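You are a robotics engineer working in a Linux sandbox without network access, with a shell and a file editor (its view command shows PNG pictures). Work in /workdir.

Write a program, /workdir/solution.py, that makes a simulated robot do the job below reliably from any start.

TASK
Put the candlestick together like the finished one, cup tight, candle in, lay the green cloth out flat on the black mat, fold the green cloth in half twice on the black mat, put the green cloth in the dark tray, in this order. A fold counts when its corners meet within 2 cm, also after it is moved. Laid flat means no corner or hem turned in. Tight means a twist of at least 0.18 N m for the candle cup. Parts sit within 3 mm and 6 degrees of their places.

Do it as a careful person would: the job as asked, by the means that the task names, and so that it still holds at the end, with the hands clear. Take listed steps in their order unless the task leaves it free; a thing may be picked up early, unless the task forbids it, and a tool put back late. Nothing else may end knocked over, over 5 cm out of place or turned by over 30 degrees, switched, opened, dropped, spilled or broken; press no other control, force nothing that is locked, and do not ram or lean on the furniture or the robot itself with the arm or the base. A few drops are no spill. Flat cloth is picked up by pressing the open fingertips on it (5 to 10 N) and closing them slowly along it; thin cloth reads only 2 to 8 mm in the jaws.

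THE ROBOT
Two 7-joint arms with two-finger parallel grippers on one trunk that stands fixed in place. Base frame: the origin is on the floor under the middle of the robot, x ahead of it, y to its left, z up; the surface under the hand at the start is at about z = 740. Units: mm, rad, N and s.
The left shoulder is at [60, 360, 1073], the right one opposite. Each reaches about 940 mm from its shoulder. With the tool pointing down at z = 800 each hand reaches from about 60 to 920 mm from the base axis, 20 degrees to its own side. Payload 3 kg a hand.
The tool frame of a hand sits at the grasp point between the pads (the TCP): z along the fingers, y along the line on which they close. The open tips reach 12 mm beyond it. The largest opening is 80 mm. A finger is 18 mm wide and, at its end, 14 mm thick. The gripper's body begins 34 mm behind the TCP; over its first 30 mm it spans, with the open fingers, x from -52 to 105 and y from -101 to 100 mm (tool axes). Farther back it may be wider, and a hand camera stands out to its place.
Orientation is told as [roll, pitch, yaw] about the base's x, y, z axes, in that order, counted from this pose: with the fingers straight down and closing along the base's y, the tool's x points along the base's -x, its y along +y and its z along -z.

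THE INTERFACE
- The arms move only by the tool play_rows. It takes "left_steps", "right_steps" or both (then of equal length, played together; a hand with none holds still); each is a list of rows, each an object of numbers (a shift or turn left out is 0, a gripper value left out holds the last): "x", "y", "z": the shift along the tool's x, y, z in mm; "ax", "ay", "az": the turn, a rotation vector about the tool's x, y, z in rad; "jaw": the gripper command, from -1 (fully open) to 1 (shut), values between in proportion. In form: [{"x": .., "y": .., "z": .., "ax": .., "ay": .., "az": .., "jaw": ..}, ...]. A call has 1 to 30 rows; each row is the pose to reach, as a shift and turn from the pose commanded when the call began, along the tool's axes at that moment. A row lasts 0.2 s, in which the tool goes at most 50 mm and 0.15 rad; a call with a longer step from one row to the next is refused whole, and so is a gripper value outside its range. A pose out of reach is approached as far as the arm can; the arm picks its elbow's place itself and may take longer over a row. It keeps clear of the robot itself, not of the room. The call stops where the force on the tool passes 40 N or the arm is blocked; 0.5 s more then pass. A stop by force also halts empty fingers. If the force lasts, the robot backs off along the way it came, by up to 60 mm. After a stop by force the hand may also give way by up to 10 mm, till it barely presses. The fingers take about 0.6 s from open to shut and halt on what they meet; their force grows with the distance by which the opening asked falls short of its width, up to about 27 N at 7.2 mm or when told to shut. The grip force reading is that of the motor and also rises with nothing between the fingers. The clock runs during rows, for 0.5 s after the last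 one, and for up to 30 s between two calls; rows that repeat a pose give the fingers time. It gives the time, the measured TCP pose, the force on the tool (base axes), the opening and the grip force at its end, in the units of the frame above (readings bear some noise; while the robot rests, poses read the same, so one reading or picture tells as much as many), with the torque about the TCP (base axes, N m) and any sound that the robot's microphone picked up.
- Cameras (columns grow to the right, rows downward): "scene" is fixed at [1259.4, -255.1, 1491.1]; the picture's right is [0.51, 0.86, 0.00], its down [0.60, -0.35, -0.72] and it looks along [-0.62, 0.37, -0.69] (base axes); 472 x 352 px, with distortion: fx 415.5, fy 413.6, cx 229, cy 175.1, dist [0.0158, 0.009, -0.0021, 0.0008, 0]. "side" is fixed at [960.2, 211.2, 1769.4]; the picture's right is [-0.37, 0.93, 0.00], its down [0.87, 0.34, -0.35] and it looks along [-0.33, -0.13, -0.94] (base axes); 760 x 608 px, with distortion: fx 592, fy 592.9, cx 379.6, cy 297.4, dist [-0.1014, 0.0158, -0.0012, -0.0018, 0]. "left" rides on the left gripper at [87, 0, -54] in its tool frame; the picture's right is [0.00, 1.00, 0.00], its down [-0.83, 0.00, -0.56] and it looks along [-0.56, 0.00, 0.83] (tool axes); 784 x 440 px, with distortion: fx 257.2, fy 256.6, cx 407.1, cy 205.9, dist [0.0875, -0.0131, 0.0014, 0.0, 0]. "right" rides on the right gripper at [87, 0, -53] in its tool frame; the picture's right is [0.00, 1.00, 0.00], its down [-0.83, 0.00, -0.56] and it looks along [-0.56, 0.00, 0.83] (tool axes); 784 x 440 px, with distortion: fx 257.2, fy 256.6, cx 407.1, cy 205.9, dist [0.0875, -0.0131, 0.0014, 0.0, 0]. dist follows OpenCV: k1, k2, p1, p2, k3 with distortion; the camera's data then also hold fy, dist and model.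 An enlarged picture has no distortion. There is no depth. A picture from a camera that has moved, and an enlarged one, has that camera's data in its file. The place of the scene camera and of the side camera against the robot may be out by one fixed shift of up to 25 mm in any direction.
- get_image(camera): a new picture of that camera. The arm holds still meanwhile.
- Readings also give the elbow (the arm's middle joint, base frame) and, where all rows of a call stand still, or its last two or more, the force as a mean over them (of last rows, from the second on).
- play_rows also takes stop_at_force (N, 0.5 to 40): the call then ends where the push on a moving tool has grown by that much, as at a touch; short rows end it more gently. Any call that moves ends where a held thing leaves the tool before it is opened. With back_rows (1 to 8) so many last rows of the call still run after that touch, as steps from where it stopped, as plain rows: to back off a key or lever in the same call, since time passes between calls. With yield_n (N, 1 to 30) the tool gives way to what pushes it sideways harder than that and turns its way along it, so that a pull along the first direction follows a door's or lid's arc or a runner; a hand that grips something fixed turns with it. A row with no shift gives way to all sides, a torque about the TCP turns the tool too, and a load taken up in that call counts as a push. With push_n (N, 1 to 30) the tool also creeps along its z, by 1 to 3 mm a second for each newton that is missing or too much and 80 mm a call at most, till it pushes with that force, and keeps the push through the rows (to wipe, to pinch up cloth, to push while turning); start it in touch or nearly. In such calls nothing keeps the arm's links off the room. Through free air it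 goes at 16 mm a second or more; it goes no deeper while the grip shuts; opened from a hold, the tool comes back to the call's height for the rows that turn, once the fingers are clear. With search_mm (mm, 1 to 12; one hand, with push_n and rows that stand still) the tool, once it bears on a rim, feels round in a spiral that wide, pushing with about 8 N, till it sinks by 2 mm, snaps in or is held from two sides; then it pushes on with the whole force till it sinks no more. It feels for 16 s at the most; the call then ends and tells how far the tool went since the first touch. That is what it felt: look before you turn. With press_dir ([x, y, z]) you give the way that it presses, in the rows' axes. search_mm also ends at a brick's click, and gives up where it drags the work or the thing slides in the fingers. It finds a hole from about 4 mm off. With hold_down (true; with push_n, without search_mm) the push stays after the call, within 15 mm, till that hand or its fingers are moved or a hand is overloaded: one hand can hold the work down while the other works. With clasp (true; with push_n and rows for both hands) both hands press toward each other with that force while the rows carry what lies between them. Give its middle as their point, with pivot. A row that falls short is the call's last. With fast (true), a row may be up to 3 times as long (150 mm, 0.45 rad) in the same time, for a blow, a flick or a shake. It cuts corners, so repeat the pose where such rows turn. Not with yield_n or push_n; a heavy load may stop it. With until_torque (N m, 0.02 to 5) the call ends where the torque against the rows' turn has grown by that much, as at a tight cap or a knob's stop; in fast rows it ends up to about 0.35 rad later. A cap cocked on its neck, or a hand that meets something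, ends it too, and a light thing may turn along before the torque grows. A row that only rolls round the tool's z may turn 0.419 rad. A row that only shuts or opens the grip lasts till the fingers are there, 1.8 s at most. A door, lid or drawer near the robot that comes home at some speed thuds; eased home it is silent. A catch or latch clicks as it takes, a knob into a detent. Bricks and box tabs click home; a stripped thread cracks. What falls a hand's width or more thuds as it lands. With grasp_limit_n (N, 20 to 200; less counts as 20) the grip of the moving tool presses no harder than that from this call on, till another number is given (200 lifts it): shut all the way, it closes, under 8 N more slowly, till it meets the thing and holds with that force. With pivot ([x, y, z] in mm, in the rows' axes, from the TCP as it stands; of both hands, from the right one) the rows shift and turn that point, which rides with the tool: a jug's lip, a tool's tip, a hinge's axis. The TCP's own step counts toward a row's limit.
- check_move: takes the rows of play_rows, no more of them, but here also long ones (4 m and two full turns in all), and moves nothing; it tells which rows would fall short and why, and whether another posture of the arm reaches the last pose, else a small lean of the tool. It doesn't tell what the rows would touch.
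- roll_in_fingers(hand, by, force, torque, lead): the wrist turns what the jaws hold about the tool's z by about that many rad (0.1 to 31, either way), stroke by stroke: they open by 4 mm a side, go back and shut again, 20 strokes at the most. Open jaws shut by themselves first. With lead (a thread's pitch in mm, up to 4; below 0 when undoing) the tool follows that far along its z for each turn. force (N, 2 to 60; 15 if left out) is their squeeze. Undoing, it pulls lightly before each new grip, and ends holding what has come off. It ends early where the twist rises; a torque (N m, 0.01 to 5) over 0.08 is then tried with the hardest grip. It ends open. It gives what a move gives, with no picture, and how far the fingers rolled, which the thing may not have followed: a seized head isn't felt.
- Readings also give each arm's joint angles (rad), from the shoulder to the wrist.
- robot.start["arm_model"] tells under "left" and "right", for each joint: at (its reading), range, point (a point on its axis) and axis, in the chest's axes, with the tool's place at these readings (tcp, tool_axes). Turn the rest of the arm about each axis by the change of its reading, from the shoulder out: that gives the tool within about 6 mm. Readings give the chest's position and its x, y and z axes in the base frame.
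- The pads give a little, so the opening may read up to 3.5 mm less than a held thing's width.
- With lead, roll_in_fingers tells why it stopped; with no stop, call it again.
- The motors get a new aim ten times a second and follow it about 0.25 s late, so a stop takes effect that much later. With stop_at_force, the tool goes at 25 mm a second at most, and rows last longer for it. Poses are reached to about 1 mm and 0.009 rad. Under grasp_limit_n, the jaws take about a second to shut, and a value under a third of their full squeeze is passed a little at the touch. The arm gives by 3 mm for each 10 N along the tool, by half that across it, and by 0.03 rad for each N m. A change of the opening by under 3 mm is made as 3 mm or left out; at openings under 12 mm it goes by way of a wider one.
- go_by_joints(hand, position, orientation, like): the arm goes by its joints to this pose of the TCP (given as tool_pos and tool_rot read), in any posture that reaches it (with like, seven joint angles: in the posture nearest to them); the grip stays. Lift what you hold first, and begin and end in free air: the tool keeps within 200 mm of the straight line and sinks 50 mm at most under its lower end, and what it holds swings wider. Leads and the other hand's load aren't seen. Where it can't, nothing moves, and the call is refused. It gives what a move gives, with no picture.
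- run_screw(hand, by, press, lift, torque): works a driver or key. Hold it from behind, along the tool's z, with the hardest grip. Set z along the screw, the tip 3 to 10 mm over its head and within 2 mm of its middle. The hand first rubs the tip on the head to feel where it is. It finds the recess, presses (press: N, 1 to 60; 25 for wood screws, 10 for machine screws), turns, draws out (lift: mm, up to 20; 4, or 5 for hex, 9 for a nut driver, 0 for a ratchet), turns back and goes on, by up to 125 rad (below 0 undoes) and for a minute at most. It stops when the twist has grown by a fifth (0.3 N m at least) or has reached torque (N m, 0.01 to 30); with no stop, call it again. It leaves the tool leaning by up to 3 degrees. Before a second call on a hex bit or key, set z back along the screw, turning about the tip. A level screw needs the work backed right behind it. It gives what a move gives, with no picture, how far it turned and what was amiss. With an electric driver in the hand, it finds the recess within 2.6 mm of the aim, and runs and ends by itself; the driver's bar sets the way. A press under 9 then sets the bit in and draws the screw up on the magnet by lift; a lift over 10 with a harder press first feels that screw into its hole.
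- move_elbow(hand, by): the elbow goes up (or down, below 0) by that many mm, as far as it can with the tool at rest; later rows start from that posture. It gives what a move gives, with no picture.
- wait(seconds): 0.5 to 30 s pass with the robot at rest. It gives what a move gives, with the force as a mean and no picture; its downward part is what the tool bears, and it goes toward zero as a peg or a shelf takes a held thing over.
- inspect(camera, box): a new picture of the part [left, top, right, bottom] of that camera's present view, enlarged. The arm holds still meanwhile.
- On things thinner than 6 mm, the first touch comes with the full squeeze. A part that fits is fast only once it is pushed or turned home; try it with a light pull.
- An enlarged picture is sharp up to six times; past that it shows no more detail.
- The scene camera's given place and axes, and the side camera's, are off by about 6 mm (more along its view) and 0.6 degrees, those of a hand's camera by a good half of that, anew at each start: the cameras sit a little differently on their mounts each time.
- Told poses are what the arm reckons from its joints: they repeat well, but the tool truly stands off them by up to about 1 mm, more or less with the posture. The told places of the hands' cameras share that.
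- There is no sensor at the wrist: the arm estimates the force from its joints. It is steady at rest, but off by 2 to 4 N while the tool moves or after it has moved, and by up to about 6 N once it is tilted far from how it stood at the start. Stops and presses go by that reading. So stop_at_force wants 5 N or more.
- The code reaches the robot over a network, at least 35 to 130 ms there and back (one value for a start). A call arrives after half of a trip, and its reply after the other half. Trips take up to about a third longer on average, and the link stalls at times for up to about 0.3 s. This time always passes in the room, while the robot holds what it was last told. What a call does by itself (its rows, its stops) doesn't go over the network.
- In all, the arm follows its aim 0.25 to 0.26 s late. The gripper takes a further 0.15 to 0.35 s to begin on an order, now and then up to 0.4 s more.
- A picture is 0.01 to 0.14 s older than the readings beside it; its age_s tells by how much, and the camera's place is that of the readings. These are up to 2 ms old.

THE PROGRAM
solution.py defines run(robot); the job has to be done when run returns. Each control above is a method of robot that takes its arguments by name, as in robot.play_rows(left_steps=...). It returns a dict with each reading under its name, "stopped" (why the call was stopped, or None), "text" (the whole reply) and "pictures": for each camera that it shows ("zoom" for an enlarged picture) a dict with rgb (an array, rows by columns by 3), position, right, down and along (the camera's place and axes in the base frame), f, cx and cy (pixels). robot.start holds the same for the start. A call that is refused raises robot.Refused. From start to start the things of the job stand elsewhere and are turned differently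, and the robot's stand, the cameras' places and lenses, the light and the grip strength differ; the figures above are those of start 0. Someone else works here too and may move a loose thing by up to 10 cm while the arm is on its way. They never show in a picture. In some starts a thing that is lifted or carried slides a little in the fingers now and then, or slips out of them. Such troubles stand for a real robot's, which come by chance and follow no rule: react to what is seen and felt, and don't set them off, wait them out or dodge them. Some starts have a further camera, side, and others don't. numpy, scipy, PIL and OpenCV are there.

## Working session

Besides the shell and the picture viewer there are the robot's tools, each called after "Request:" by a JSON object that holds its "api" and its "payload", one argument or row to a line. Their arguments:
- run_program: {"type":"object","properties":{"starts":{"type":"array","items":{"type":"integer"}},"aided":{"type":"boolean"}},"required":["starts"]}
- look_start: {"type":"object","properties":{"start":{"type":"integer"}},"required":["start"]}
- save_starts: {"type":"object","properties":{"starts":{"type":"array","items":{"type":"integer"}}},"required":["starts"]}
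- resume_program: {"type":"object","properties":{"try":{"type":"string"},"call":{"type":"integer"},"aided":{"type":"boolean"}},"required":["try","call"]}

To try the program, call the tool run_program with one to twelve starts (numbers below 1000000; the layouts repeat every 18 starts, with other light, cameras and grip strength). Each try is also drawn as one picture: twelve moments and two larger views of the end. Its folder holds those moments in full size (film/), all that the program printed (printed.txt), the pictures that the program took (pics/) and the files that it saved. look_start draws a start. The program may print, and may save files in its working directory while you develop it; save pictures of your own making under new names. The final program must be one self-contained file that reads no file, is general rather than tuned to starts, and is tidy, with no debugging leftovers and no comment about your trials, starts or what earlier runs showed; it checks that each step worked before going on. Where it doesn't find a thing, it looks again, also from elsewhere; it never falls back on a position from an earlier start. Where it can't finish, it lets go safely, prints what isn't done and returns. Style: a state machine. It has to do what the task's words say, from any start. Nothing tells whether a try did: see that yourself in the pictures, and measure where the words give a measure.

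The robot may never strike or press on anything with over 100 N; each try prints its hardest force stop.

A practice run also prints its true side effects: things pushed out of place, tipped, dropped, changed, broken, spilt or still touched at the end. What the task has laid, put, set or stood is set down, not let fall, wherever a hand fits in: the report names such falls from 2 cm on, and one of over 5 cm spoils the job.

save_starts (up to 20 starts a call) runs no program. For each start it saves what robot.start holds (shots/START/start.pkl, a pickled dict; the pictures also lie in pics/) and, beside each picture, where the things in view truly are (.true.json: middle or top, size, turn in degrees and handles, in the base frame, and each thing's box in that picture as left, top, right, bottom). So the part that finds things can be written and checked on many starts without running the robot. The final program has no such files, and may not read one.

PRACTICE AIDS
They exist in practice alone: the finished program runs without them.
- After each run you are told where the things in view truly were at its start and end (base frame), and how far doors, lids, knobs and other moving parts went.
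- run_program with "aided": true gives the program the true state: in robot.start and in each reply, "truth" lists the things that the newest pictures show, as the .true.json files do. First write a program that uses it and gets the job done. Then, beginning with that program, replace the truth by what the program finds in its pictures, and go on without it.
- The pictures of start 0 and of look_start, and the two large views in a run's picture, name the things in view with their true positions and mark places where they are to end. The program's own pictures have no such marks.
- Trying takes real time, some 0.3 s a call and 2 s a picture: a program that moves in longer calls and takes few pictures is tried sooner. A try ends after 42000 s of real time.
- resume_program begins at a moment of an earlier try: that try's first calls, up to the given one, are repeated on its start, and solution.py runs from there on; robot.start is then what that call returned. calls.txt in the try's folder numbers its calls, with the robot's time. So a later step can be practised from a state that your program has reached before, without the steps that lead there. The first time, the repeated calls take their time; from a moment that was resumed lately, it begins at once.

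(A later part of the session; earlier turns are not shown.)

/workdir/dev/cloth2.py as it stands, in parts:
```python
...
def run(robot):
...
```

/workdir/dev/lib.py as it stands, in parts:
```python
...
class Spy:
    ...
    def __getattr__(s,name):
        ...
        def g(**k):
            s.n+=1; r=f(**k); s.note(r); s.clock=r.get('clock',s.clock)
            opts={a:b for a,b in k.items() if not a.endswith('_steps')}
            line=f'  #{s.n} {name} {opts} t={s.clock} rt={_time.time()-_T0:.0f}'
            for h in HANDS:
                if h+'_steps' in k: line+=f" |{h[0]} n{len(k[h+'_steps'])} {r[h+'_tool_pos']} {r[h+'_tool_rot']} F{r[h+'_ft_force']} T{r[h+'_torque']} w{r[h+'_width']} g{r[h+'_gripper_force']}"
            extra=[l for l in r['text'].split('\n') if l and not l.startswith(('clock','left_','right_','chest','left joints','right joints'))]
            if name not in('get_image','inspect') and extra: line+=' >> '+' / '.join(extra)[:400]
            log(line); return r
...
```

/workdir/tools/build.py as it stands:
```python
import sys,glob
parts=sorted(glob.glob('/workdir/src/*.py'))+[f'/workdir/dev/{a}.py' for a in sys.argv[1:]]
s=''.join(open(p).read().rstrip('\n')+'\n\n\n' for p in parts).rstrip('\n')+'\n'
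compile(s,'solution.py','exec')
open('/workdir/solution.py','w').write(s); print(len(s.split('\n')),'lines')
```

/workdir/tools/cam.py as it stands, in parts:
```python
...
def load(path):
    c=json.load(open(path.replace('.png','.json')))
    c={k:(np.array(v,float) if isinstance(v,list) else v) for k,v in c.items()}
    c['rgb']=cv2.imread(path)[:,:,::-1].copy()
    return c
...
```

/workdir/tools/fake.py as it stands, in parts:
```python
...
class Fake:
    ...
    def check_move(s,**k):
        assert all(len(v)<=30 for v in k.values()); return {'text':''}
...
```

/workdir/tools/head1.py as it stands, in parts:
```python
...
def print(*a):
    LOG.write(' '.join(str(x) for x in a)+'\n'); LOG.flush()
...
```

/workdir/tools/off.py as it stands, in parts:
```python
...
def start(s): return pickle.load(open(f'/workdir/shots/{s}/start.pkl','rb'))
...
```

Request:
{"api": "run_program", "payload": {
  "starts": [0,1,2,3,4,5,6,7,8,9,10,11],
  "aided": true
}}

```text
start 0: the program ran to its end; ended at 40 s after 25 calls; force stops 0; side effects: none; picture: runs/009_start0/film.png
truly, at the start (base frame, mm): candlestick foot middle [786.0, -171.0, 810.0], turned -88.0 degrees; brass ball middle [637.0, -140.0, 753.0], turned -65.0 degrees; brass stem middle [710.0, -231.0, 765.0], turned -103.0 degrees; brass collar middle [877.0, -162.0, 748.0], turned -92.0 degrees; drip pan middle [631.0, -229.0, 748.0], turned -99.0 degrees; red candle middle [869.0, -250.0, 790.0], turned -60.0 degrees; candle cup middle [701.0, -284.0, 758.0], turned 167.0 degrees; green cloth middle [759.0, 109.0, 764.0], its own corners [[753.0, 122.0, 743.0], [726.0, 14.0, 744.0], [723.0, 123.0, 762.0], [767.0, 234.0, 743.0]], 20% lying open; black mat top [760.0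, 90.0, 742.0], turned -90.0 degrees; dark tray top [755.0, 400.0, 745.0], turned -90.0 degrees; mallet rest middle [700.0, -382.0, 768.0], turned -90.0 degrees; mallet rest middle [700.0, -438.0, 768.0], turned -90.0 degrees; gong post middle [850.0, -382.0, 857.0], turned -90.0 degrees; red crest middle [772.0, -410.0, 771.0], turned -90.0 degrees; gong post middle [850.0, -438.0, 857.0], turned -90.0 degrees; drilled parts block middle [775.0, -410.0, 751.0], turned -90.0 degrees
truly, at the end (base frame, mm): candlestick foot middle [613.0, -345.0, 810.0], turned -86.0 degrees; brass ball middle [637.0, -140.0, 753.0], turned -65.0 degrees; brass stem middle [710.0, -231.0, 765.0], turned -103.0 degrees; brass collar middle [877.0, -162.0, 748.0], turned -92.0 degrees; drip pan middle [631.0, -229.0, 748.0], turned -99.0 degrees; red candle middle [869.0, -250.0, 790.0], turned -60.0 degrees; candle cup middle [701.0, -284.0, 758.0], turned 167.0 degrees; green cloth middle [759.0, 109.0, 764.0], its own corners [[753.0, 122.0, 743.0], [726.0, 14.0, 744.0], [723.0, 123.0, 762.0], [767.0, 234.0, 743.0]], 20% lying open; black mat top [760.0, 90.0, 742.0], turned -90.0 degrees; dark tray top [755.0, 400.0, 745.0], turned -90.0 degrees; dark tray middle [755.0, 400.0, 752.0], turned -90.0 degrees; folded blue t-shirt middle [728.0, 657.0, 771.0], turned -89.0 degrees
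tool_rot']} F{r[h+'_ft_force']} T{r[h+'_torque']} w{r[h+'_width']} g{r[h+'_gripper_force']}"
                                                                ~^^^^^^^^^^^^^^^
KeyError: 'left_tool_pos'

start 1: the program ran to its end; ended at 43 s after 26 calls; force stops 0; side effects: none; picture: runs/009_start1/film.png
truly, at the start (base frame, mm): candlestick foot middle [778.0, -172.0, 810.0], turned -103.0 degrees; brass ball middle [650.0, -143.0, 753.0], turned -101.0 degrees; brass stem middle [687.0, -214.0, 765.0], turned -78.0 degrees; brass collar middle [905.0, -156.0, 748.0], turned -72.0 degrees; drip pan middle [618.0, -211.0, 748.0], turned -103.0 degrees; red candle middle [770.0, -260.0, 790.0], turned -84.0 degrees; candle cup middle [784.0, -311.0, 758.0], turned -156.0 degrees; green cloth middle [759.0, 109.0, 764.0], its own corners [[753.0, 122.0, 743.0], [726.0, 15.0, 744.0], [723.0, 123.0, 762.0], [767.0, 234.0, 743.0]], 20% lying open; black mat top [760.0, 90.0, 742.0], turned -90.0 degrees; dark tray top [755.0, 400.0, 745.0], turned -90.0 degrees; mallet rest middle [700.0, -382.0, 768.0], turned -90.0 degrees; gong post middle [850.0, -382.0, 857.0], turned -90.0 degrees; mallet rest middle [700.0, -438.0, 768.0], turned -90.0 degrees; red crest middle [772.0, -410.0, 771.0], turned -90.0 degrees; gong post middle [850.0, -438.0, 857.0], turned -90.0 degrees; drilled parts block middle [775.0, -410.0, 751.0], turned -90.0 degrees
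truly, at the end (base frame, mm): candlestick foot middle [612.0, -346.0, 810.0], turned -103.0 degrees; brass ball middle [650.0, -143.0, 753.0], turned -101.0 degrees; brass stem middle [687.0, -214.0, 765.0], turned -78.0 degrees; brass collar middle [905.0, -156.0, 748.0], turned -72.0 degrees; drip pan middle [618.0, -211.0, 748.0], turned -103.0 degrees; red candle middle [770.0, -260.0, 790.0], turned -84.0 degrees; candle cup middle [784.0, -311.0, 758.0], turned -156.0 degrees; green cloth middle [759.0, 109.0, 764.0], its own corners [[753.0, 122.0, 743.0], [726.0, 15.0, 744.0], [723.0, 123.0, 762.0], [767.0, 234.0, 743.0]], 20% lying open; black mat top [760.0, 90.0, 742.0], turned -90.0 degrees; dark tray top [755.0, 400.0, 745.0], turned -90.0 degrees; dark tray middle [755.0, 400.0, 752.0], turned -90.0 degrees; folded blue t-shirt middle [728.0, 657.0, 771.0], turned -89.0 degrees
tool_rot']} F{r[h+'_ft_force']} T{r[h+'_torque']} w{r[h+'_width']} g{r[h+'_gripper_force']}"
                                                                ~^^^^^^^^^^^^^^^
KeyError: 'left_tool_pos'

start 2: the program ran to its end; ended at 44 s after 26 calls; force stops 0; side effects: none; picture: runs/009_start2/film.png
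truly, at the start (base frame, mm): candlestick foot middle [761.0, -153.0, 810.0], turned -91.0 degrees; brass ball middle [630.0, -135.0, 753.0], turned -76.0 degrees; brass stem middle [751.0, -245.0, 765.0], turned -60.0 degrees; brass collar middle [903.0, -138.0, 748.0], turned -90.0 degrees; drip pan middle [645.0, -265.0, 748.0], turned -109.0 degrees; red candle middle [841.0, -257.0, 790.0], turned -95.0 degrees; candle cup middle [920.0, -277.0, 758.0], turned -178.0 degrees; green cloth middle [759.0, 109.0, 764.0], its own corners [[753.0, 122.0, 743.0], [726.0, 14.0, 744.0], [723.0, 123.0, 762.0], [767.0, 234.0, 743.0]], 20% lying open; black mat top [760.0, 90.0, 742.0], turned -90.0 degrees; dark tray top [755.0, 400.0, 745.0], turned -90.0 degrees; gong post middle [850.0, -382.0, 857.0], turned -90.0 degrees; mallet rest middle [700.0, -382.0, 768.0], turned -90.0 degrees; gong post middle [850.0, -438.0, 857.0], turned -90.0 degrees; dark tray middle [755.0, 400.0, 752.0], turned -90.0 degrees; red crest middle [772.0, -410.0, 771.0], turned -90.0 degrees; mallet rest middle [700.0, -438.0, 768.0], turned -90.0 degrees
truly, at the end (base frame, mm): candlestick foot middle [613.0, -345.0, 810.0], turned -90.0 degrees; brass ball middle [630.0, -135.0, 753.0], turned -76.0 degrees; brass stem middle [751.0, -245.0, 765.0], turned -60.0 degrees; brass collar middle [903.0, -138.0, 748.0], turned -90.0 degrees; drip pan middle [645.0, -265.0, 748.0], turned -109.0 degrees; red candle middle [841.0, -257.0, 790.0], turned -95.0 degrees; candle cup middle [920.0, -277.0, 758.0], turned -178.0 degrees; green cloth middle [759.0, 109.0, 764.0], its own corners [[753.0, 122.0, 743.0], [726.0, 14.0, 744.0], [723.0, 123.0, 762.0], [767.0, 234.0, 743.0]],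 20% lying open; black mat top [760.0, 90.0, 742.0], turned -90.0 degrees; dark tray top [755.0, 400.0, 745.0], turned -90.0 degrees; dark tray middle [755.0, 400.0, 752.0], turned -90.0 degrees; folded blue t-shirt middle [728.0, 657.0, 771.0], turned -89.0 degrees; folded blue t-shirt middle [727.0, 660.0, 750.0], turned -91.0 degrees
tool_rot']} F{r[h+'_ft_force']} T{r[h+'_torque']} w{r[h+'_width']} g{r[h+'_gripper_force']}"
                                                                ~^^^^^^^^^^^^^^^
KeyError: 'left_tool_pos'

start 3: the program ran to its end; ended at 43 s after 26 calls; force stops 0; side effects: none; picture: runs/009_start3/film.png
truly, at the start (base frame, mm): candlestick foot middle [750.0, -54.0, 810.0], turned -89.0 degrees; brass ball middle [649.0, -52.0, 753.0], turned -109.0 degrees; brass stem middle [724.0, -203.0, 765.0], turned -60.0 degrees; brass collar middle [846.0, -50.0, 748.0], turned -106.0 degrees; drip pan middle [632.0, -159.0, 748.0], turned -112.0 degrees; red candle middle [894.0, -57.0, 790.0], turned -68.0 degrees; candle cup middle [754.0, -148.0, 758.0], turned -166.0 degrees; green cloth middle [759.0, 209.0, 764.0], its own corners [[753.0, 222.0, 743.0], [726.0, 114.0, 744.0], [723.0, 223.0, 762.0], [767.0, 334.0, 743.0]], 20% lying open; black mat top [760.0, 190.0, 742.0], turned -90.0 degrees; dark tray top [755.0, 500.0, 745.0], turned -90.0 degrees; gong post middle [850.0, -282.0, 857.0], turned -90.0 degrees; mallet rest middle [700.0, -282.0, 768.0], turned -90.0 degrees; gong post middle [850.0, -338.0, 857.0], turned -90.0 degrees; red crest middle [772.0, -310.0, 771.0], turned -90.0 degrees; mallet rest middle [700.0, -338.0, 768.0], turned -90.0 degrees; dark tray middle [755.0, 500.0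, 752.0], turned -90.0 degrees
truly, at the end (base frame, mm): candlestick foot middle [612.0, -246.0, 810.0], turned -89.0 degrees; brass ball middle [649.0, -52.0, 753.0], turned -109.0 degrees; brass stem middle [724.0, -203.0, 765.0], turned -60.0 degrees; brass collar middle [846.0, -50.0, 748.0], turned -106.0 degrees; drip pan middle [632.0, -159.0, 748.0], turned -112.0 degrees; red candle middle [894.0, -57.0, 790.0], turned -68.0 degrees; candle cup middle [754.0, -148.0, 758.0], turned -166.0 degrees; green cloth middle [759.0, 209.0, 764.0], its own corners [[753.0, 222.0, 743.0], [726.0, 114.0, 744.0], [723.0, 223.0, 762.0], [767.0, 334.0, 743.0]], 20% lying open; black mat top [760.0, 190.0, 742.0], turned -90.0 degrees; dark tray top [755.0, 500.0, 745.0], turned -90.0 degrees; dark tray middle [755.0, 500.0, 752.0], turned -90.0 degrees; folded blue t-shirt middle [728.0, 757.0, 771.0], turned -89.0 degrees
tool_rot']} F{r[h+'_ft_force']} T{r[h+'_torque']} w{r[h+'_width']} g{r[h+'_gripper_force']}"
                                                                ~^^^^^^^^^^^^^^^
KeyError: 'left_tool_pos'

start 4: the program ran to its end; ended at 42 s after 26 calls; force stops 0; side effects: none; picture: runs/009_start4/film.png
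truly, at the start (base frame, mm): candlestick foot middle [802.0, -175.0, 810.0], turned -93.0 degrees; brass ball middle [597.0, -134.0, 753.0], turned -108.0 degrees; brass stem middle [730.0, -310.0, 765.0], turned -113.0 degrees; brass collar middle [882.0, -125.0, 748.0], turned -80.0 degrees; drip pan middle [675.0, -161.0, 748.0], turned -59.0 degrees; red candle middle [907.0, -193.0, 790.0], turned -119.0 degrees; candle cup middle [805.0, -271.0, 758.0], turned -169.0 degrees; green cloth middle [759.0, 109.0, 764.0], its own corners [[753.0, 122.0, 743.0], [726.0, 14.0, 744.0], [723.0, 123.0, 762.0], [767.0, 234.0, 743.0]], 20% lying open; black mat top [760.0, 90.0, 742.0], turned -90.0 degrees; dark tray top [755.0, 400.0, 745.0], turned -90.0 degrees; dark tray middle [755.0, 400.0, 752.0], turned -90.0 degrees; mallet rest middle [700.0, -382.0, 768.0], turned -90.0 degrees; mallet rest middle [700.0, -438.0, 768.0], turned -90.0 degrees; gong post middle [850.0, -382.0, 857.0], turned -90.0 degrees; red crest middle [772.0, -410.0, 771.0], turned -90.0 degrees; gong post middle [850.0, -438.0, 857.0], turned -90.0 degrees
truly, at the end (base frame, mm): candlestick foot middle [612.0, -345.0, 810.0], turned -94.0 degrees; brass ball middle [597.0, -134.0, 753.0], turned -108.0 degrees; brass stem middle [730.0, -310.0, 765.0], turned -113.0 degrees; brass collar middle [882.0, -125.0, 748.0], turned -80.0 degrees; drip pan middle [675.0, -161.0, 748.0], turned -59.0 degrees; red candle middle [907.0, -193.0, 790.0], turned -119.0 degrees; candle cup middle [805.0, -271.0, 758.0], turned -169.0 degrees; green cloth middle [759.0, 109.0, 764.0], its own corners [[753.0, 122.0, 743.0], [726.0, 14.0, 744.0], [723.0, 123.0, 762.0], [767.0, 234.0, 743.0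]], 20% lying open; black mat top [760.0, 90.0, 742.0], turned -90.0 degrees; dark tray top [755.0, 400.0, 745.0], turned -90.0 degrees; dark tray middle [755.0, 400.0, 752.0], turned -90.0 degrees; folded blue t-shirt middle [728.0, 657.0, 771.0], turned -89.0 degrees; folded blue t-shirt middle [727.0, 660.0, 750.0], turned -91.0 degrees
tool_rot']} F{r[h+'_ft_force']} T{r[h+'_torque']} w{r[h+'_width']} g{r[h+'_gripper_force']}"
                                                                ~^^^^^^^^^^^^^^^
KeyError: 'left_tool_pos'

start 5: the program ran to its end; ended at 42 s after 25 calls; force stops 0; side effects: none; picture: runs/009_start5/film.png
truly, at the start (base frame, mm): candlestick foot middle [792.0, -161.0, 810.0], turned -88.0 degrees; brass ball middle [597.0, -129.0, 753.0], turned -91.0 degrees; brass stem middle [744.0, -265.0, 765.0], turned -63.0 degrees; brass collar middle [886.0, -165.0, 748.0], turned -97.0 degrees; drip pan middle [641.0, -238.0, 748.0], turned -123.0 degrees; red candle middle [935.0, -218.0, 790.0], turned -104.0 degrees; candle cup middle [819.0, -266.0, 758.0], turned -153.0 degrees; green cloth middle [759.0, 109.0, 764.0], its own corners [[753.0, 122.0, 743.0], [726.0, 14.0, 744.0], [723.0, 123.0, 762.0], [767.0, 234.0, 743.0]], 20% lying open; black mat top [760.0, 90.0, 742.0], turned -90.0 degrees; dark tray top [755.0, 400.0, 745.0], turned -90.0 degrees; mallet rest middle [700.0, -382.0, 768.0], turned -90.0 degrees; gong post middle [850.0, -382.0, 857.0], turned -90.0 degrees; mallet rest middle [700.0, -438.0, 768.0], turned -90.0 degrees; red crest middle [772.0, -410.0, 771.0], turned -90.0 degrees; gong post middle [850.0, -438.0, 857.0], turned -90.0 degrees; drilled parts block middle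 [775.0, -410.0, 751.0], turned -90.0 degrees
truly, at the end (base frame, mm): candlestick foot middle [612.0, -346.0, 810.0], turned -84.0 degrees; brass ball middle [597.0, -129.0, 753.0], turned -91.0 degrees; brass stem middle [744.0, -265.0, 765.0], turned -63.0 degrees; brass collar middle [886.0, -165.0, 748.0], turned -97.0 degrees; drip pan middle [641.0, -238.0, 748.0], turned -123.0 degrees; red candle middle [935.0, -218.0, 790.0], turned -104.0 degrees; candle cup middle [819.0, -266.0, 758.0], turned -153.0 degrees; green cloth middle [759.0, 109.0, 764.0], its own corners [[753.0, 122.0, 743.0], [726.0, 14.0, 744.0], [723.0, 123.0, 762.0], [767.0, 234.0, 743.0]], 20% lying open; black mat top [760.0, 90.0, 742.0], turned -90.0 degrees; dark tray top [755.0, 400.0, 745.0], turned -90.0 degrees; dark tray middle [755.0, 400.0, 752.0], turned -90.0 degrees; folded blue t-shirt middle [728.0, 657.0, 771.0], turned -89.0 degrees; folded blue t-shirt middle [727.0, 660.0, 750.0], turned -91.0 degrees
tool_rot']} F{r[h+'_ft_force']} T{r[h+'_torque']} w{r[h+'_width']} g{r[h+'_gripper_force']}"
                                                                ~^^^^^^^^^^^^^^^
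KeyError: 'left_tool_pos'

start 6: the program ran to its end; ended at 46 s after 26 calls; force stops 0; side effects: none; picture: runs/009_start6/film.png
truly, at the start (base frame, mm): candlestick foot middle [776.0, -167.0, 810.0], turned -98.0 degrees; brass ball middle [605.0, -139.0, 753.0], turned -121.0 degrees; brass stem middle [718.0, -300.0, 765.0], turned -96.0 degrees; brass collar middle [921.0, -166.0, 748.0], turned -104.0 degrees; drip pan middle [635.0, -209.0, 748.0], turned -96.0 degrees; red candle middle [770.0, -255.0, 790.0], turned -113.0 degrees; candle cup middle [700.0, -254.0, 758.0], turned -177.0 degrees; green cloth middle [759.0, 109.0, 764.0], its own corners [[753.0, 122.0, 743.0], [726.0, 14.0, 744.0], [723.0, 123.0, 762.0], [767.0, 234.0, 743.0]], 20% lying open; black mat top [760.0, 90.0, 742.0], turned -90.0 degrees; dark tray top [755.0, 400.0, 745.0], turned -90.0 degrees; mallet rest middle [700.0, -382.0, 768.0], turned -90.0 degrees; mallet rest middle [700.0, -438.0, 768.0], turned -90.0 degrees; red crest middle [772.0, -410.0, 771.0], turned -90.0 degrees; gong post middle [850.0, -382.0, 857.0], turned -90.0 degrees; drilled parts block middle [775.0, -410.0, 751.0], turned -90.0 degrees; gong post middle [850.0, -438.0, 857.0], turned -90.0 degrees
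truly, at the end (base frame, mm): candlestick foot middle [612.0, -345.0, 810.0], turned -99.0 degrees; brass ball middle [605.0, -139.0, 753.0], turned -121.0 degrees; brass stem middle [718.0, -300.0, 765.0], turned -96.0 degrees; brass collar middle [921.0, -166.0, 748.0], turned -104.0 degrees; drip pan middle [635.0, -209.0, 748.0], turned -96.0 degrees; red candle middle [770.0, -255.0, 790.0], turned -113.0 degrees; candle cup middle [700.0, -254.0, 758.0], turned -177.0 degrees; green cloth middle [759.0, 109.0, 764.0], its own corners [[753.0, 122.0, 743.0], [726.0, 14.0, 744.0], [723.0, 123.0, 762.0], [767.0, 234.0, 743.0]], 20% lying open; black mat top [760.0, 90.0, 742.0], turned -90.0 degrees; dark tray top [755.0, 400.0, 745.0], turned -90.0 degrees; dark tray middle [755.0, 400.0, 752.0], turned -90.0 degrees; folded blue t-shirt middle [728.0, 657.0, 771.0], turned -89.0 degrees; folded blue t-shirt middle [727.0, 660.0, 750.0], turned -91.0 degrees
tool_rot']} F{r[h+'_ft_force']} T{r[h+'_torque']} w{r[h+'_width']} g{r[h+'_gripper_force']}"
                                                                ~^^^^^^^^^^^^^^^
KeyError: 'left_tool_pos'

start 7: the program ran to its end; ended at 41 s after 25 calls; force stops 0; side effects: none; picture: runs/009_start7/film.png
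truly, at the start (base frame, mm): candlestick foot middle [788.0, -171.0, 810.0], turned -104.0 degrees; brass ball middle [604.0, -146.0, 753.0], turned -73.0 degrees; brass stem middle [658.0, -173.0, 765.0], turned -86.0 degrees; brass collar middle [881.0, -145.0, 748.0], turned -109.0 degrees; drip pan middle [611.0, -259.0, 748.0], turned -108.0 degrees; red candle middle [929.0, -175.0, 790.0], turned -50.0 degrees; candle cup middle [768.0, -292.0, 758.0], turned -173.0 degrees; green cloth middle [759.0, 109.0, 764.0], its own corners [[753.0, 122.0, 743.0], [726.0, 14.0, 744.0], [723.0, 123.0, 762.0], [767.0, 234.0, 743.0]], 20% lying open; black mat top [760.0, 90.0, 742.0], turned -90.0 degrees; dark tray top [755.0, 400.0, 745.0], turned -90.0 degrees; mallet rest middle [700.0, -382.0, 768.0], turned -90.0 degrees; gong post middle [850.0, -382.0, 857.0], turned -90.0 degrees; mallet rest middle [700.0, -438.0, 768.0], turned -90.0 degrees; red crest middle [772.0, -410.0, 771.0], turned -90.0 degrees; gong post middle [850.0, -438.0, 857.0], turned -90.0 degrees; drilled parts block middle [775.0, -410.0, 751.0], turned -90.0 degrees
truly, at the end (base frame, mm): candlestick foot middle [611.0, -345.0, 810.0], turned -102.0 degrees; brass ball middle [604.0, -146.0, 753.0], turned -73.0 degrees; brass stem middle [658.0, -173.0, 765.0], turned -86.0 degrees; brass collar middle [881.0, -145.0, 748.0], turned -109.0 degrees; drip pan middle [611.0, -259.0, 748.0], turned -108.0 degrees; red candle middle [929.0, -175.0, 790.0], turned -50.0 degrees; candle cup middle [768.0, -292.0, 758.0], turned -173.0 degrees; green cloth middle [759.0, 109.0, 764.0], its own corners [[753.0, 122.0, 743.0], [726.0, 14.0, 744.0], [723.0, 123.0, 762.0], [767.0, 234.0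, 743.0]], 20% lying open; black mat top [760.0, 90.0, 742.0], turned -90.0 degrees; dark tray top [755.0, 400.0, 745.0], turned -90.0 degrees; dark tray middle [755.0, 400.0, 752.0], turned -90.0 degrees; folded blue t-shirt middle [728.0, 657.0, 771.0], turned -89.0 degrees; folded blue t-shirt middle [727.0, 660.0, 750.0], turned -91.0 degrees
tool_rot']} F{r[h+'_ft_force']} T{r[h+'_torque']} w{r[h+'_width']} g{r[h+'_gripper_force']}"
                                                                ~^^^^^^^^^^^^^^^
KeyError: 'left_tool_pos'

start 8: the program ran to its end; ended at 42 s after 26 calls; force stops 0; side effects: none; picture: runs/009_start8/film.png
truly, at the start (base frame, mm): candlestick foot middle [783.0, -178.0, 810.0], turned -88.0 degrees; brass ball middle [670.0, -135.0, 753.0], turned -76.0 degrees; brass stem middle [682.0, -235.0, 765.0], turned -89.0 degrees; brass collar middle [867.0, -145.0, 748.0], turned -85.0 degrees; drip pan middle [607.0, -235.0, 748.0], turned -105.0 degrees; red candle middle [861.0, -258.0, 790.0], turned -101.0 degrees; candle cup middle [692.0, -297.0, 758.0], turned -163.0 degrees; green cloth middle [759.0, 109.0, 764.0], its own corners [[753.0, 122.0, 743.0], [726.0, 14.0, 744.0], [723.0, 123.0, 762.0], [767.0, 234.0, 743.0]], 20% lying open; black mat top [760.0, 90.0, 742.0], turned -90.0 degrees; dark tray top [755.0, 400.0, 745.0], turned -90.0 degrees; mallet rest middle [700.0, -382.0, 768.0], turned -90.0 degrees; gong post middle [850.0, -382.0, 857.0], turned -90.0 degrees; mallet rest middle [700.0, -438.0, 768.0], turned -90.0 degrees; gong post middle [850.0, -438.0, 857.0], turned -90.0 degrees; red crest middle [772.0, -410.0, 771.0], turned -90.0 degrees; dark tray middle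 [755.0, 400.0, 752.0], turned -90.0 degrees
truly, at the end (base frame, mm): candlestick foot middle [612.0, -345.0, 810.0], turned -87.0 degrees; brass ball middle [670.0, -135.0, 753.0], turned -76.0 degrees; brass stem middle [682.0, -235.0, 765.0], turned -89.0 degrees; brass collar middle [867.0, -145.0, 748.0], turned -85.0 degrees; drip pan middle [607.0, -235.0, 748.0], turned -105.0 degrees; red candle middle [861.0, -258.0, 790.0], turned -101.0 degrees; candle cup middle [692.0, -297.0, 758.0], turned -163.0 degrees; green cloth middle [759.0, 109.0, 764.0], its own corners [[753.0, 122.0, 743.0], [726.0, 14.0, 744.0], [723.0, 123.0, 762.0], [767.0, 234.0, 743.0]], 20% lying open; black mat top [760.0, 90.0, 742.0], turned -90.0 degrees; dark tray top [755.0, 400.0, 745.0], turned -90.0 degrees; dark tray middle [755.0, 400.0, 752.0], turned -90.0 degrees; folded blue t-shirt middle [728.0, 657.0, 771.0], turned -89.0 degrees; folded blue t-shirt middle [727.0, 660.0, 750.0], turned -91.0 degrees
tool_rot']} F{r[h+'_ft_force']} T{r[h+'_torque']} w{r[h+'_width']} g{r[h+'_gripper_force']}"
                                                                ~^^^^^^^^^^^^^^^
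KeyError: 'left_tool_pos'

start 9: the program ran to its end; ended at 45 s after 26 calls; force stops 0; side effects: none; picture: runs/009_start9/film.png
truly, at the start (base frame, mm): candlestick foot middle [794.0, -161.0, 810.0], turned -96.0 degrees; brass ball middle [637.0, -141.0, 753.0], turned -94.0 degrees; brass stem middle [701.0, -277.0, 765.0], turned -103.0 degrees; brass collar middle [916.0, -132.0, 748.0], turned -125.0 degrees; drip pan middle [655.0, -218.0, 748.0], turned -83.0 degrees; red candle middle [854.0, -245.0, 790.0], turned -60.0 degrees; candle cup middle [791.0, -249.0, 758.0], turned 146.0 degrees; green cloth middle [759.0, 109.0, 764.0], its own corners [[753.0, 122.0, 743.0], [726.0, 14.0, 744.0], [723.0, 123.0, 762.0], [767.0, 234.0, 743.0]], 20% lying open; black mat top [760.0, 90.0, 742.0], turned -90.0 degrees; dark tray top [755.0, 400.0, 745.0], turned -90.0 degrees; mallet rest middle [700.0, -382.0, 768.0], turned -90.0 degrees; mallet rest middle [700.0, -438.0, 768.0], turned -90.0 degrees; gong post middle [850.0, -382.0, 857.0], turned -90.0 degrees; red crest middle [772.0, -410.0, 771.0], turned -90.0 degrees; gong post middle [850.0, -438.0, 857.0], turned -90.0 degrees; drilled parts block middle [775.0, -410.0, 751.0], turned -90.0 degrees
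truly, at the end (base frame, mm): candlestick foot middle [611.0, -346.0, 810.0], turned -98.0 degrees; brass ball middle [637.0, -141.0, 753.0], turned -94.0 degrees; brass stem middle [701.0, -277.0, 765.0], turned -103.0 degrees; brass collar middle [916.0, -132.0, 748.0], turned -125.0 degrees; drip pan middle [655.0, -218.0, 748.0], turned -83.0 degrees; red candle middle [854.0, -245.0, 790.0], turned -60.0 degrees; candle cup middle [791.0, -249.0, 758.0], turned 146.0 degrees; green cloth middle [759.0, 109.0, 764.0], its own corners [[753.0, 122.0, 743.0], [726.0, 14.0, 744.0], [723.0, 123.0, 762.0], [767.0, 234.0, 743.0]], 20% lying open; black mat top [760.0, 90.0, 742.0], turned -90.0 degrees; dark tray top [755.0, 400.0, 745.0], turned -90.0 degrees; dark tray middle [755.0, 400.0, 752.0], turned -90.0 degrees; folded blue t-shirt middle [728.0, 657.0, 771.0], turned -89.0 degrees
tool_rot']} F{r[h+'_ft_force']} T{r[h+'_torque']} w{r[h+'_width']} g{r[h+'_gripper_force']}"
                                                                ~^^^^^^^^^^^^^^^
KeyError: 'left_tool_pos'

start 10: the program ran to its end; ended at 47 s after 26 calls; force stops 0; side effects: none; picture: runs/009_start10/film.png
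truly, at the start (base frame, mm): candlestick foot middle [795.0, -171.0, 810.0], turned -98.0 degrees; brass ball middle [695.0, -153.0, 753.0], turned -121.0 degrees; brass stem middle [716.0, -269.0, 765.0], turned -54.0 degrees; brass collar middle [907.0, -149.0, 748.0], turned -98.0 degrees; drip pan middle [631.0, -262.0, 748.0], turned -104.0 degrees; red candle middle [909.0, -249.0, 790.0], turned -89.0 degrees; candle cup middle [810.0, -291.0, 758.0], turned 163.0 degrees; green cloth middle [759.0, 109.0, 764.0], its own corners [[753.0, 122.0, 743.0], [726.0, 15.0, 744.0], [723.0, 123.0, 762.0], [767.0, 234.0, 743.0]], 20% lying open; black mat top [760.0, 90.0, 742.0], turned -90.0 degrees; dark tray top [755.0, 400.0, 745.0], turned -90.0 degrees; brass finial middle [655.0, -815.0, 759.0], turned 180.0 degrees; gong beam middle [686.0, -625.0, 749.0], turned -90.0 degrees; dark tray middle [755.0, 400.0, 752.0], turned -90.0 degrees
truly, at the end (base frame, mm): candlestick foot middle [612.0, -344.0, 810.0], turned -99.0 degrees; brass ball middle [695.0, -153.0, 753.0], turned -121.0 degrees; brass stem middle [716.0, -269.0, 765.0], turned -54.0 degrees; brass collar middle [907.0, -149.0, 748.0], turned -98.0 degrees; drip pan middle [631.0, -262.0, 748.0], turned -104.0 degrees; red candle middle [909.0, -249.0, 790.0], turned -89.0 degrees; candle cup middle [810.0, -291.0, 758.0], turned 163.0 degrees; green cloth middle [759.0, 109.0, 764.0], its own corners [[753.0, 122.0, 743.0], [726.0, 15.0, 744.0], [723.0, 123.0, 762.0], [767.0, 234.0, 743.0]], 20% lying open; black mat top [760.0, 90.0, 742.0], turned -90.0 degrees; dark tray top [755.0, 400.0, 745.0], turned -90.0 degrees; dark tray middle [755.0, 400.0, 752.0], turned -90.0 degrees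; folded blue t-shirt middle [728.0, 657.0, 771.0], turned -89.0 degrees; folded blue t-shirt middle [726.0, 660.0, 750.0], turned -91.0 degrees
tool_rot']} F{r[h+'_ft_force']} T{r[h+'_torque']} w{r[h+'_width']} g{r[h+'_gripper_force']}"
                                                                ~^^^^^^^^^^^^^^^
KeyError: 'left_tool_pos'

start 11: the program ran to its end; ended at 46 s after 26 calls; force stops 0; side effects: none; picture: runs/009_start11/film.png
truly, at the start (base frame, mm): candlestick foot middle [790.0, -166.0, 810.0], turned -101.0 degrees; brass ball middle [588.0, -130.0, 753.0], turned -102.0 degrees; brass stem middle [677.0, -268.0, 765.0], turned -57.0 degrees; brass collar middle [921.0, -164.0, 748.0], turned -98.0 degrees; drip pan middle [601.0, -223.0, 748.0], turned -75.0 degrees; red candle middle [821.0, -280.0, 790.0], turned -84.0 degrees; candle cup middle [684.0, -201.0, 758.0], turned -141.0 degrees; green cloth middle [759.0, 109.0, 764.0], its own corners [[753.0, 122.0, 743.0], [726.0, 14.0, 744.0], [723.0, 123.0, 762.0], [767.0, 234.0, 743.0]], 20% lying open; black mat top [760.0, 90.0, 742.0], turned -90.0 degrees; dark tray top [755.0, 400.0, 745.0], turned -90.0 degrees; brass finial middle [655.0, -815.0, 759.0], turned 180.0 degrees; brass finial middle [655.0, -880.0, 759.0], turned 180.0 degrees; gong beam middle [686.0, -625.0, 749.0], turned -90.0 degrees; mallet stand middle [745.0, -850.0, 752.0], turned -90.0 degrees; small mallet middle [745.0, -850.0, 764.0], turned -90.0 degrees; dark tray middle [755.0, 400.0, 752.0], turned -90.0 degrees
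truly, at the end (base frame, mm): candlestick foot middle [613.0, -345.0, 810.0], turned -101.0 degrees; brass ball middle [588.0, -130.0, 753.0], turned -102.0 degrees; brass stem middle [677.0, -268.0, 765.0], turned -57.0 degrees; brass collar middle [921.0, -164.0, 748.0], turned -98.0 degrees; drip pan middle [601.0, -223.0, 748.0], turned -75.0 degrees; red candle middle [821.0, -280.0, 790.0], turned -84.0 degrees; candle cup middle [684.0, -201.0, 758.0], turned -141.0 degrees; green cloth middle [759.0, 109.0, 764.0], its own corners [[753.0, 122.0, 743.0], [726.0, 14.0, 744.0], [723.0, 123.0, 762.0], [767.0, 234.0, 743.0]], 20% lying open; black mat top [760.0, 90.0, 742.0], turned -90.0 degrees; dark tray top [755.0, 400.0, 745.0], turned -90.0 degrees; dark tray middle [755.0, 400.0, 752.0], turned -90.0 degrees; folded blue t-shirt middle [728.0, 657.0, 771.0], turned -89.0 degrees; folded blue t-shirt middle [727.0, 660.0, 750.0], turned -91.0 degrees
tool_rot']} F{r[h+'_ft_force']} T{r[h+'_torque']} w{r[h+'_width']} g{r[h+'_gripper_force']}"
                                                                ~^^^^^^^^^^^^^^^
KeyError: 'left_tool_pos'
```

```bash
cd /workdir; sed -i "s/if h+'_steps' in k: line+=/if h+'_steps' in k and h+'_tool_pos' in r: line+=/" dev/lib.py
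cat >> tools/fake.py <<'EOF'
    def feed(s,run): s.files=sorted(glob.glob(f'/workdir/runs/{run}/pics/*.png')); return s
    def _pic(s,name):
        fs=[f for f in s.files if f.endswith(name+'.png') and not os.path.basename(f).startswith('000')]
        f=fs[0]
        if len(fs)>1: s.files.remove(f)
        c=json.load(open(f.replace('.png','.json'))); c['rgb']=cv2.imread(f)[:,:,::-1]
        return dict(s.r,pictures={name:c},text='')
    def get_image(s,camera): return s._pic(camera)
    def inspect(s,camera,box): return s._pic('zoom')
EOF
python tools/build.py lib dbg cloth2; ls runs/009_start0/pics; mkdir -p /tmp/w; cd /tmp/w; rm -f log.txt; cat > /tmp/t2.py <<'EOF'
exec(open('/workdir/tools/fake.py').read())
for d in 'lib dbg cloth2'.split(): exec(open(f'/workdir/dev/{d}.py').read())
r=Fake(0).feed('009_start0'); r.start['truth']=[{'name':'candlestick foot','centre':[786,-171,810]}]
run(r)
EOF
python /tmp/t2.py; grep -v '^  #' log.txt | cut -c1-200 | head -40
```

```text
1350 lines
000_left.json
000_left.png
000_right.json
000_right.png
000_scene.json
000_scene.png
000_side.json
000_side.png
005_left.json
005_left.png
007_left.json
007_left.png
011_right.json
011_right.png
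013_right.json
013_right.png
016_right.json
016_right.png
030_zoom.json
030_zoom.png
V over 1 44.0 200.0
mat Rectangle(centre=array([760. ,  89.9]), size=array([359.5, 359.4]), yaw=np.float64(-0.0020940468993284676)) {'left': array([-4.3,  2.8,  3.8, -3.4,  5.7,  3.2]), 'right': array([ 3.8,  1.7,  0.1, 
> look
 area 0.2 truth None None
> pinch
pinched {'left': (2.5, array([741.6, 212.5]), array([ 1. , -0.2]), -1.7)}
> trail left
> look
trail area 0.2 truth None None
> pinch
pinched {'left': (2.5, array([739.5,   8.4]), array([0.4, 0.9]), -0.4)}
> trail left
> look
trail area 0.2 truth None None
> pinch
pinched {'left': (2.5, array([739.5,   8.4]), array([0.4, 0.9]), -0.4)}
> trail left
> look
trail area 0.2 truth None None
> pinch
pinched {'left': (2.5, array([739.5,   8.4]), array([0.4, 0.9]), -0.4)}
> trail left
> look
trail area 0.2 truth None None
> pinch
pinched {'left': (2.5, array([739.5,   8.4]), array([0.4, 0.9]), -0.4)}
> trail left
> look
trail area 0.2 truth None None
> pinch
pinched {'left': (2.5, array([739.5,   8.4]), array([0.4, 0.9]), -0.4)}
> trail left
> look
trail area 0.2 truth None None
> pinch
pinched {'left': (2.5, array([739.5,   8.4]), array([0.4, 0.9]), -0.4)}
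> trail left
> look
trail area 0.2 truth None None
> pinch
```

```bash
cd /workdir; cat > solution.py <<'EOF'
def run(robot):
    r=robot.check_move(left_steps=[{'x':10}],right_steps=[{'x':10}]); print(r)
    r=robot.check_move(left_steps=[{'x':10},{'x':-600}],right_steps=[{'x':10},{'x':10}]); print(r)
EOF
```

```text
(no output)
```

Request:
{"api": "run_program", "payload": {
  "starts": [0],
  "aided": true
}}

```text
start 0: the program ran to its end; ended at 0 s after 2 calls; force stops 0; side effects: none; picture: runs/010_start0/film.png
truly, at the start (base frame, mm): candlestick foot middle [786.0, -171.0, 810.0], turned -88.0 degrees; brass ball middle [637.0, -140.0, 753.0], turned -65.0 degrees; brass stem middle [710.0, -231.0, 765.0], turned -103.0 degrees; brass collar middle [877.0, -162.0, 748.0], turned -92.0 degrees; drip pan middle [631.0, -229.0, 748.0], turned -99.0 degrees; red candle middle [869.0, -250.0, 790.0], turned -60.0 degrees; candle cup middle [701.0, -284.0, 758.0], turned 167.0 degrees; green cloth middle [759.0, 109.0, 764.0], its own corners [[753.0, 122.0, 743.0], [726.0, 14.0, 744.0], [723.0, 123.0, 762.0], [767.0, 234.0, 743.0]], 20% lying open; black mat top [760.0, 90.0, 742.0], turned -90.0 degrees; dark tray top [755.0, 400.0, 745.0], turned -90.0 degrees; mallet rest middle [700.0, -382.0, 768.0], turned -90.0 degrees; mallet rest middle [700.0, -438.0, 768.0], turned -90.0 degrees; gong post middle [850.0, -382.0, 857.0], turned -90.0 degrees; red crest middle [772.0, -410.0, 771.0], turned -90.0 degrees; gong post middle [850.0, -438.0, 857.0], turned -90.0 degrees; drilled parts block middle [775.0, -410.0, 751.0], turned -90.0 degrees
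truly, at the end (base frame, mm): candlestick foot middle [786.0, -171.0, 810.0], turned -88.0 degrees; brass ball middle [637.0, -140.0, 753.0], turned -65.0 degrees; brass stem middle [710.0, -231.0, 765.0], turned -103.0 degrees; brass collar middle [877.0, -162.0, 748.0], turned -92.0 degrees; drip pan middle [631.0, -229.0, 748.0], turned -99.0 degrees; red candle middle [869.0, -250.0, 790.0], turned -60.0 degrees; candle cup middle [701.0, -284.0, 758.0], turned 167.0 degrees; green cloth middle [759.0, 109.0, 764.0], its own corners [[753.0, 122.0, 743.0], [726.0, 14.0, 744.0], [723.0, 123.0, 762.0], [767.0, 234.0, 743.0]], 20% lying open; black mat top [760.0, 90.0, 742.0], turned -90.0 degrees; dark tray top [755.0, 400.0, 745.0], turned -90.0 degrees; mallet rest middle [700.0, -382.0, 768.0], turned -90.0 degrees; mallet rest middle [700.0, -438.0, 768.0], turned -90.0 degrees; gong post middle [850.0, -382.0, 857.0], turned -90.0 degrees; red crest middle [772.0, -410.0, 771.0], turned -90.0 degrees; gong post middle [850.0, -438.0, 857.0], turned -90.0 degrees; drilled parts block middle [775.0, -410.0, 751.0], turned -90.0 degrees
d fall short': 'row 2 (row 2: the arm is stretched; short by 333.0 mm and 0.0 rad; no clear posture reaches the last pose from here)', 'truth': [{'name': 'candlestick foot', 'centre': [786.0, -171.0, 810.0], 'size': [92.0, 92.0, 141.0], 'yaw': -88.0, 'tilt': 0, 'foot_top_z': [740.0, 881.0]}, {'name': 'brass ball', 'centre': [637.0, -140.0, 753.0], 'size': [36.0, 34.0, 26.0], 'yaw': -65.0, 'tilt': 0, 'foot_top_z': [740.0, 766.0]}, {'name': 'brass stem', 'centre': [710.0, -231.0, 765.0], 'size': [24.0, 23.0, 50.0], 'yaw': -103.0, 'tilt': 0, 'foot_top_z': [740.0, 790.0]}, {'name': 'brass collar', 'centre': [877.0, -162.0, 748.0],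 'size': [29.0, 28.0, 16.0], 'yaw': -92.0, 'tilt': 0, 'foot_top_z': [740.0, 756.0]}, {'name': 'drip pan', 'centre': [631.0, -229.0, 748.0], 'size': [54.0, 51.0, 17.0], 'yaw': -99.0, 'tilt': 0, 'foot_top_z': [740.0, 757.0]}, {'name': 'red candle', 'centre': [869.0, -250.0, 790.0], 'size': [21.0, 21.0, 100.0], 'yaw': -60.0, 'tilt': 0, 'foot_top_z': [740.0, 840.0]}, {'name': 'candle cup', 'centre': [701.0, -284.0, 758.0], 'size': [31.0, 29.0, 36.0], 'yaw': 167.0, 'tilt': 0, 'foot_top_z': [740.0, 776.0]}, {'name': 'green cloth', 'centre': [759.0, 109.0, 764.0], 'corners': [[746.0, -4.0, 750.0], [810.0, 224.0, 747.0], [726.0, 224.0, 752.0], [735.0, -6.0, 757.0]], 'top_z': 807.0, 'own_corners': [[753.0, 122.0, 743.0], [726.0, 14.0, 744.0], [723.0, 123.0, 762.0], [767.0, 234.0, 743.0]], 'lies_open': 0.2}, {'name': 'black mat', 'top': [760.0, 90.0, 742.0], 'size': [356.0, 356.0], 'yaw': -90.0}, {'name': 'dark tray', 'top': [755.0, 400.0, 745.0], 'size': [212.0, 212.0], 'yaw': -90.0}, {'name': 'mallet rest', 'centre': [700.0, -382.0, 768.0], 'size': [12.0, 21.0, 43.0], 'yaw': -90.0, 'tilt': 0, 'foot_top_z': [747.0, 790.0]}, {'name': 'mallet rest', 'centre': [700.0, -438.0, 768.0], 'size': [12.0, 21.0, 43.0], 'yaw': -90.0, 'tilt': 0, 'foot_top_z': [747.0, 790.0]}, {'name': 'gong post', 'centre': [850.0, -382.0, 857.0], 'size': [20.0, 20.0, 225.0], 'yaw': -90.0, 'tilt': 0, 'foot_top_z': [745.0, 970.0]}, {'name': 'red crest', 'centre': [772.0, -410.0, 771.0], 'size': [68.0, 10.0, 46.0], 'yaw': -90.0, 'tilt': 0, 'foot_top_z': [748.0, 794.0]}, {'name': 'gong post', 'centre': [850.0, -438.0, 857.0], 'size': [20.0, 20.0, 225.0], 'yaw': -90.0, 'tilt': 0, 'foot_top_z': [745.0, 970.0]}, {'name': 'drilled parts block', 'centre': [775.0, -410.0, 751.0], 'size': [104.0, 200.0, 22.0], 'yaw': -90.0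, 'tilt': 0, 'foot_top_z': [740.0, 762.0]}], 'pictures': {}}
```

```bash
cd /workdir; sed "s/'truth': .*//" runs/010_start0/printed.txt | cut -c1-700
```

```text
{'stopped': None, 'text': 'every row is in reach', 'every row is in reach': '', 
{'stopped': None, 'text': 'left hand would fall short: row 2 (row 2: the arm is stretched; short by 333.0 mm and 0.0 rad; no clear posture reaches the last pose from here)', 'left hand would fall short': 'row 2 (row 2: the arm is stretched; short by 333.0 mm and 0.0 rad; no clear posture reaches the last pose from here)', 
```

```bash
cd /workdir; python tools/build.py lib dbg cloth2
```

```text
1350 lines
```

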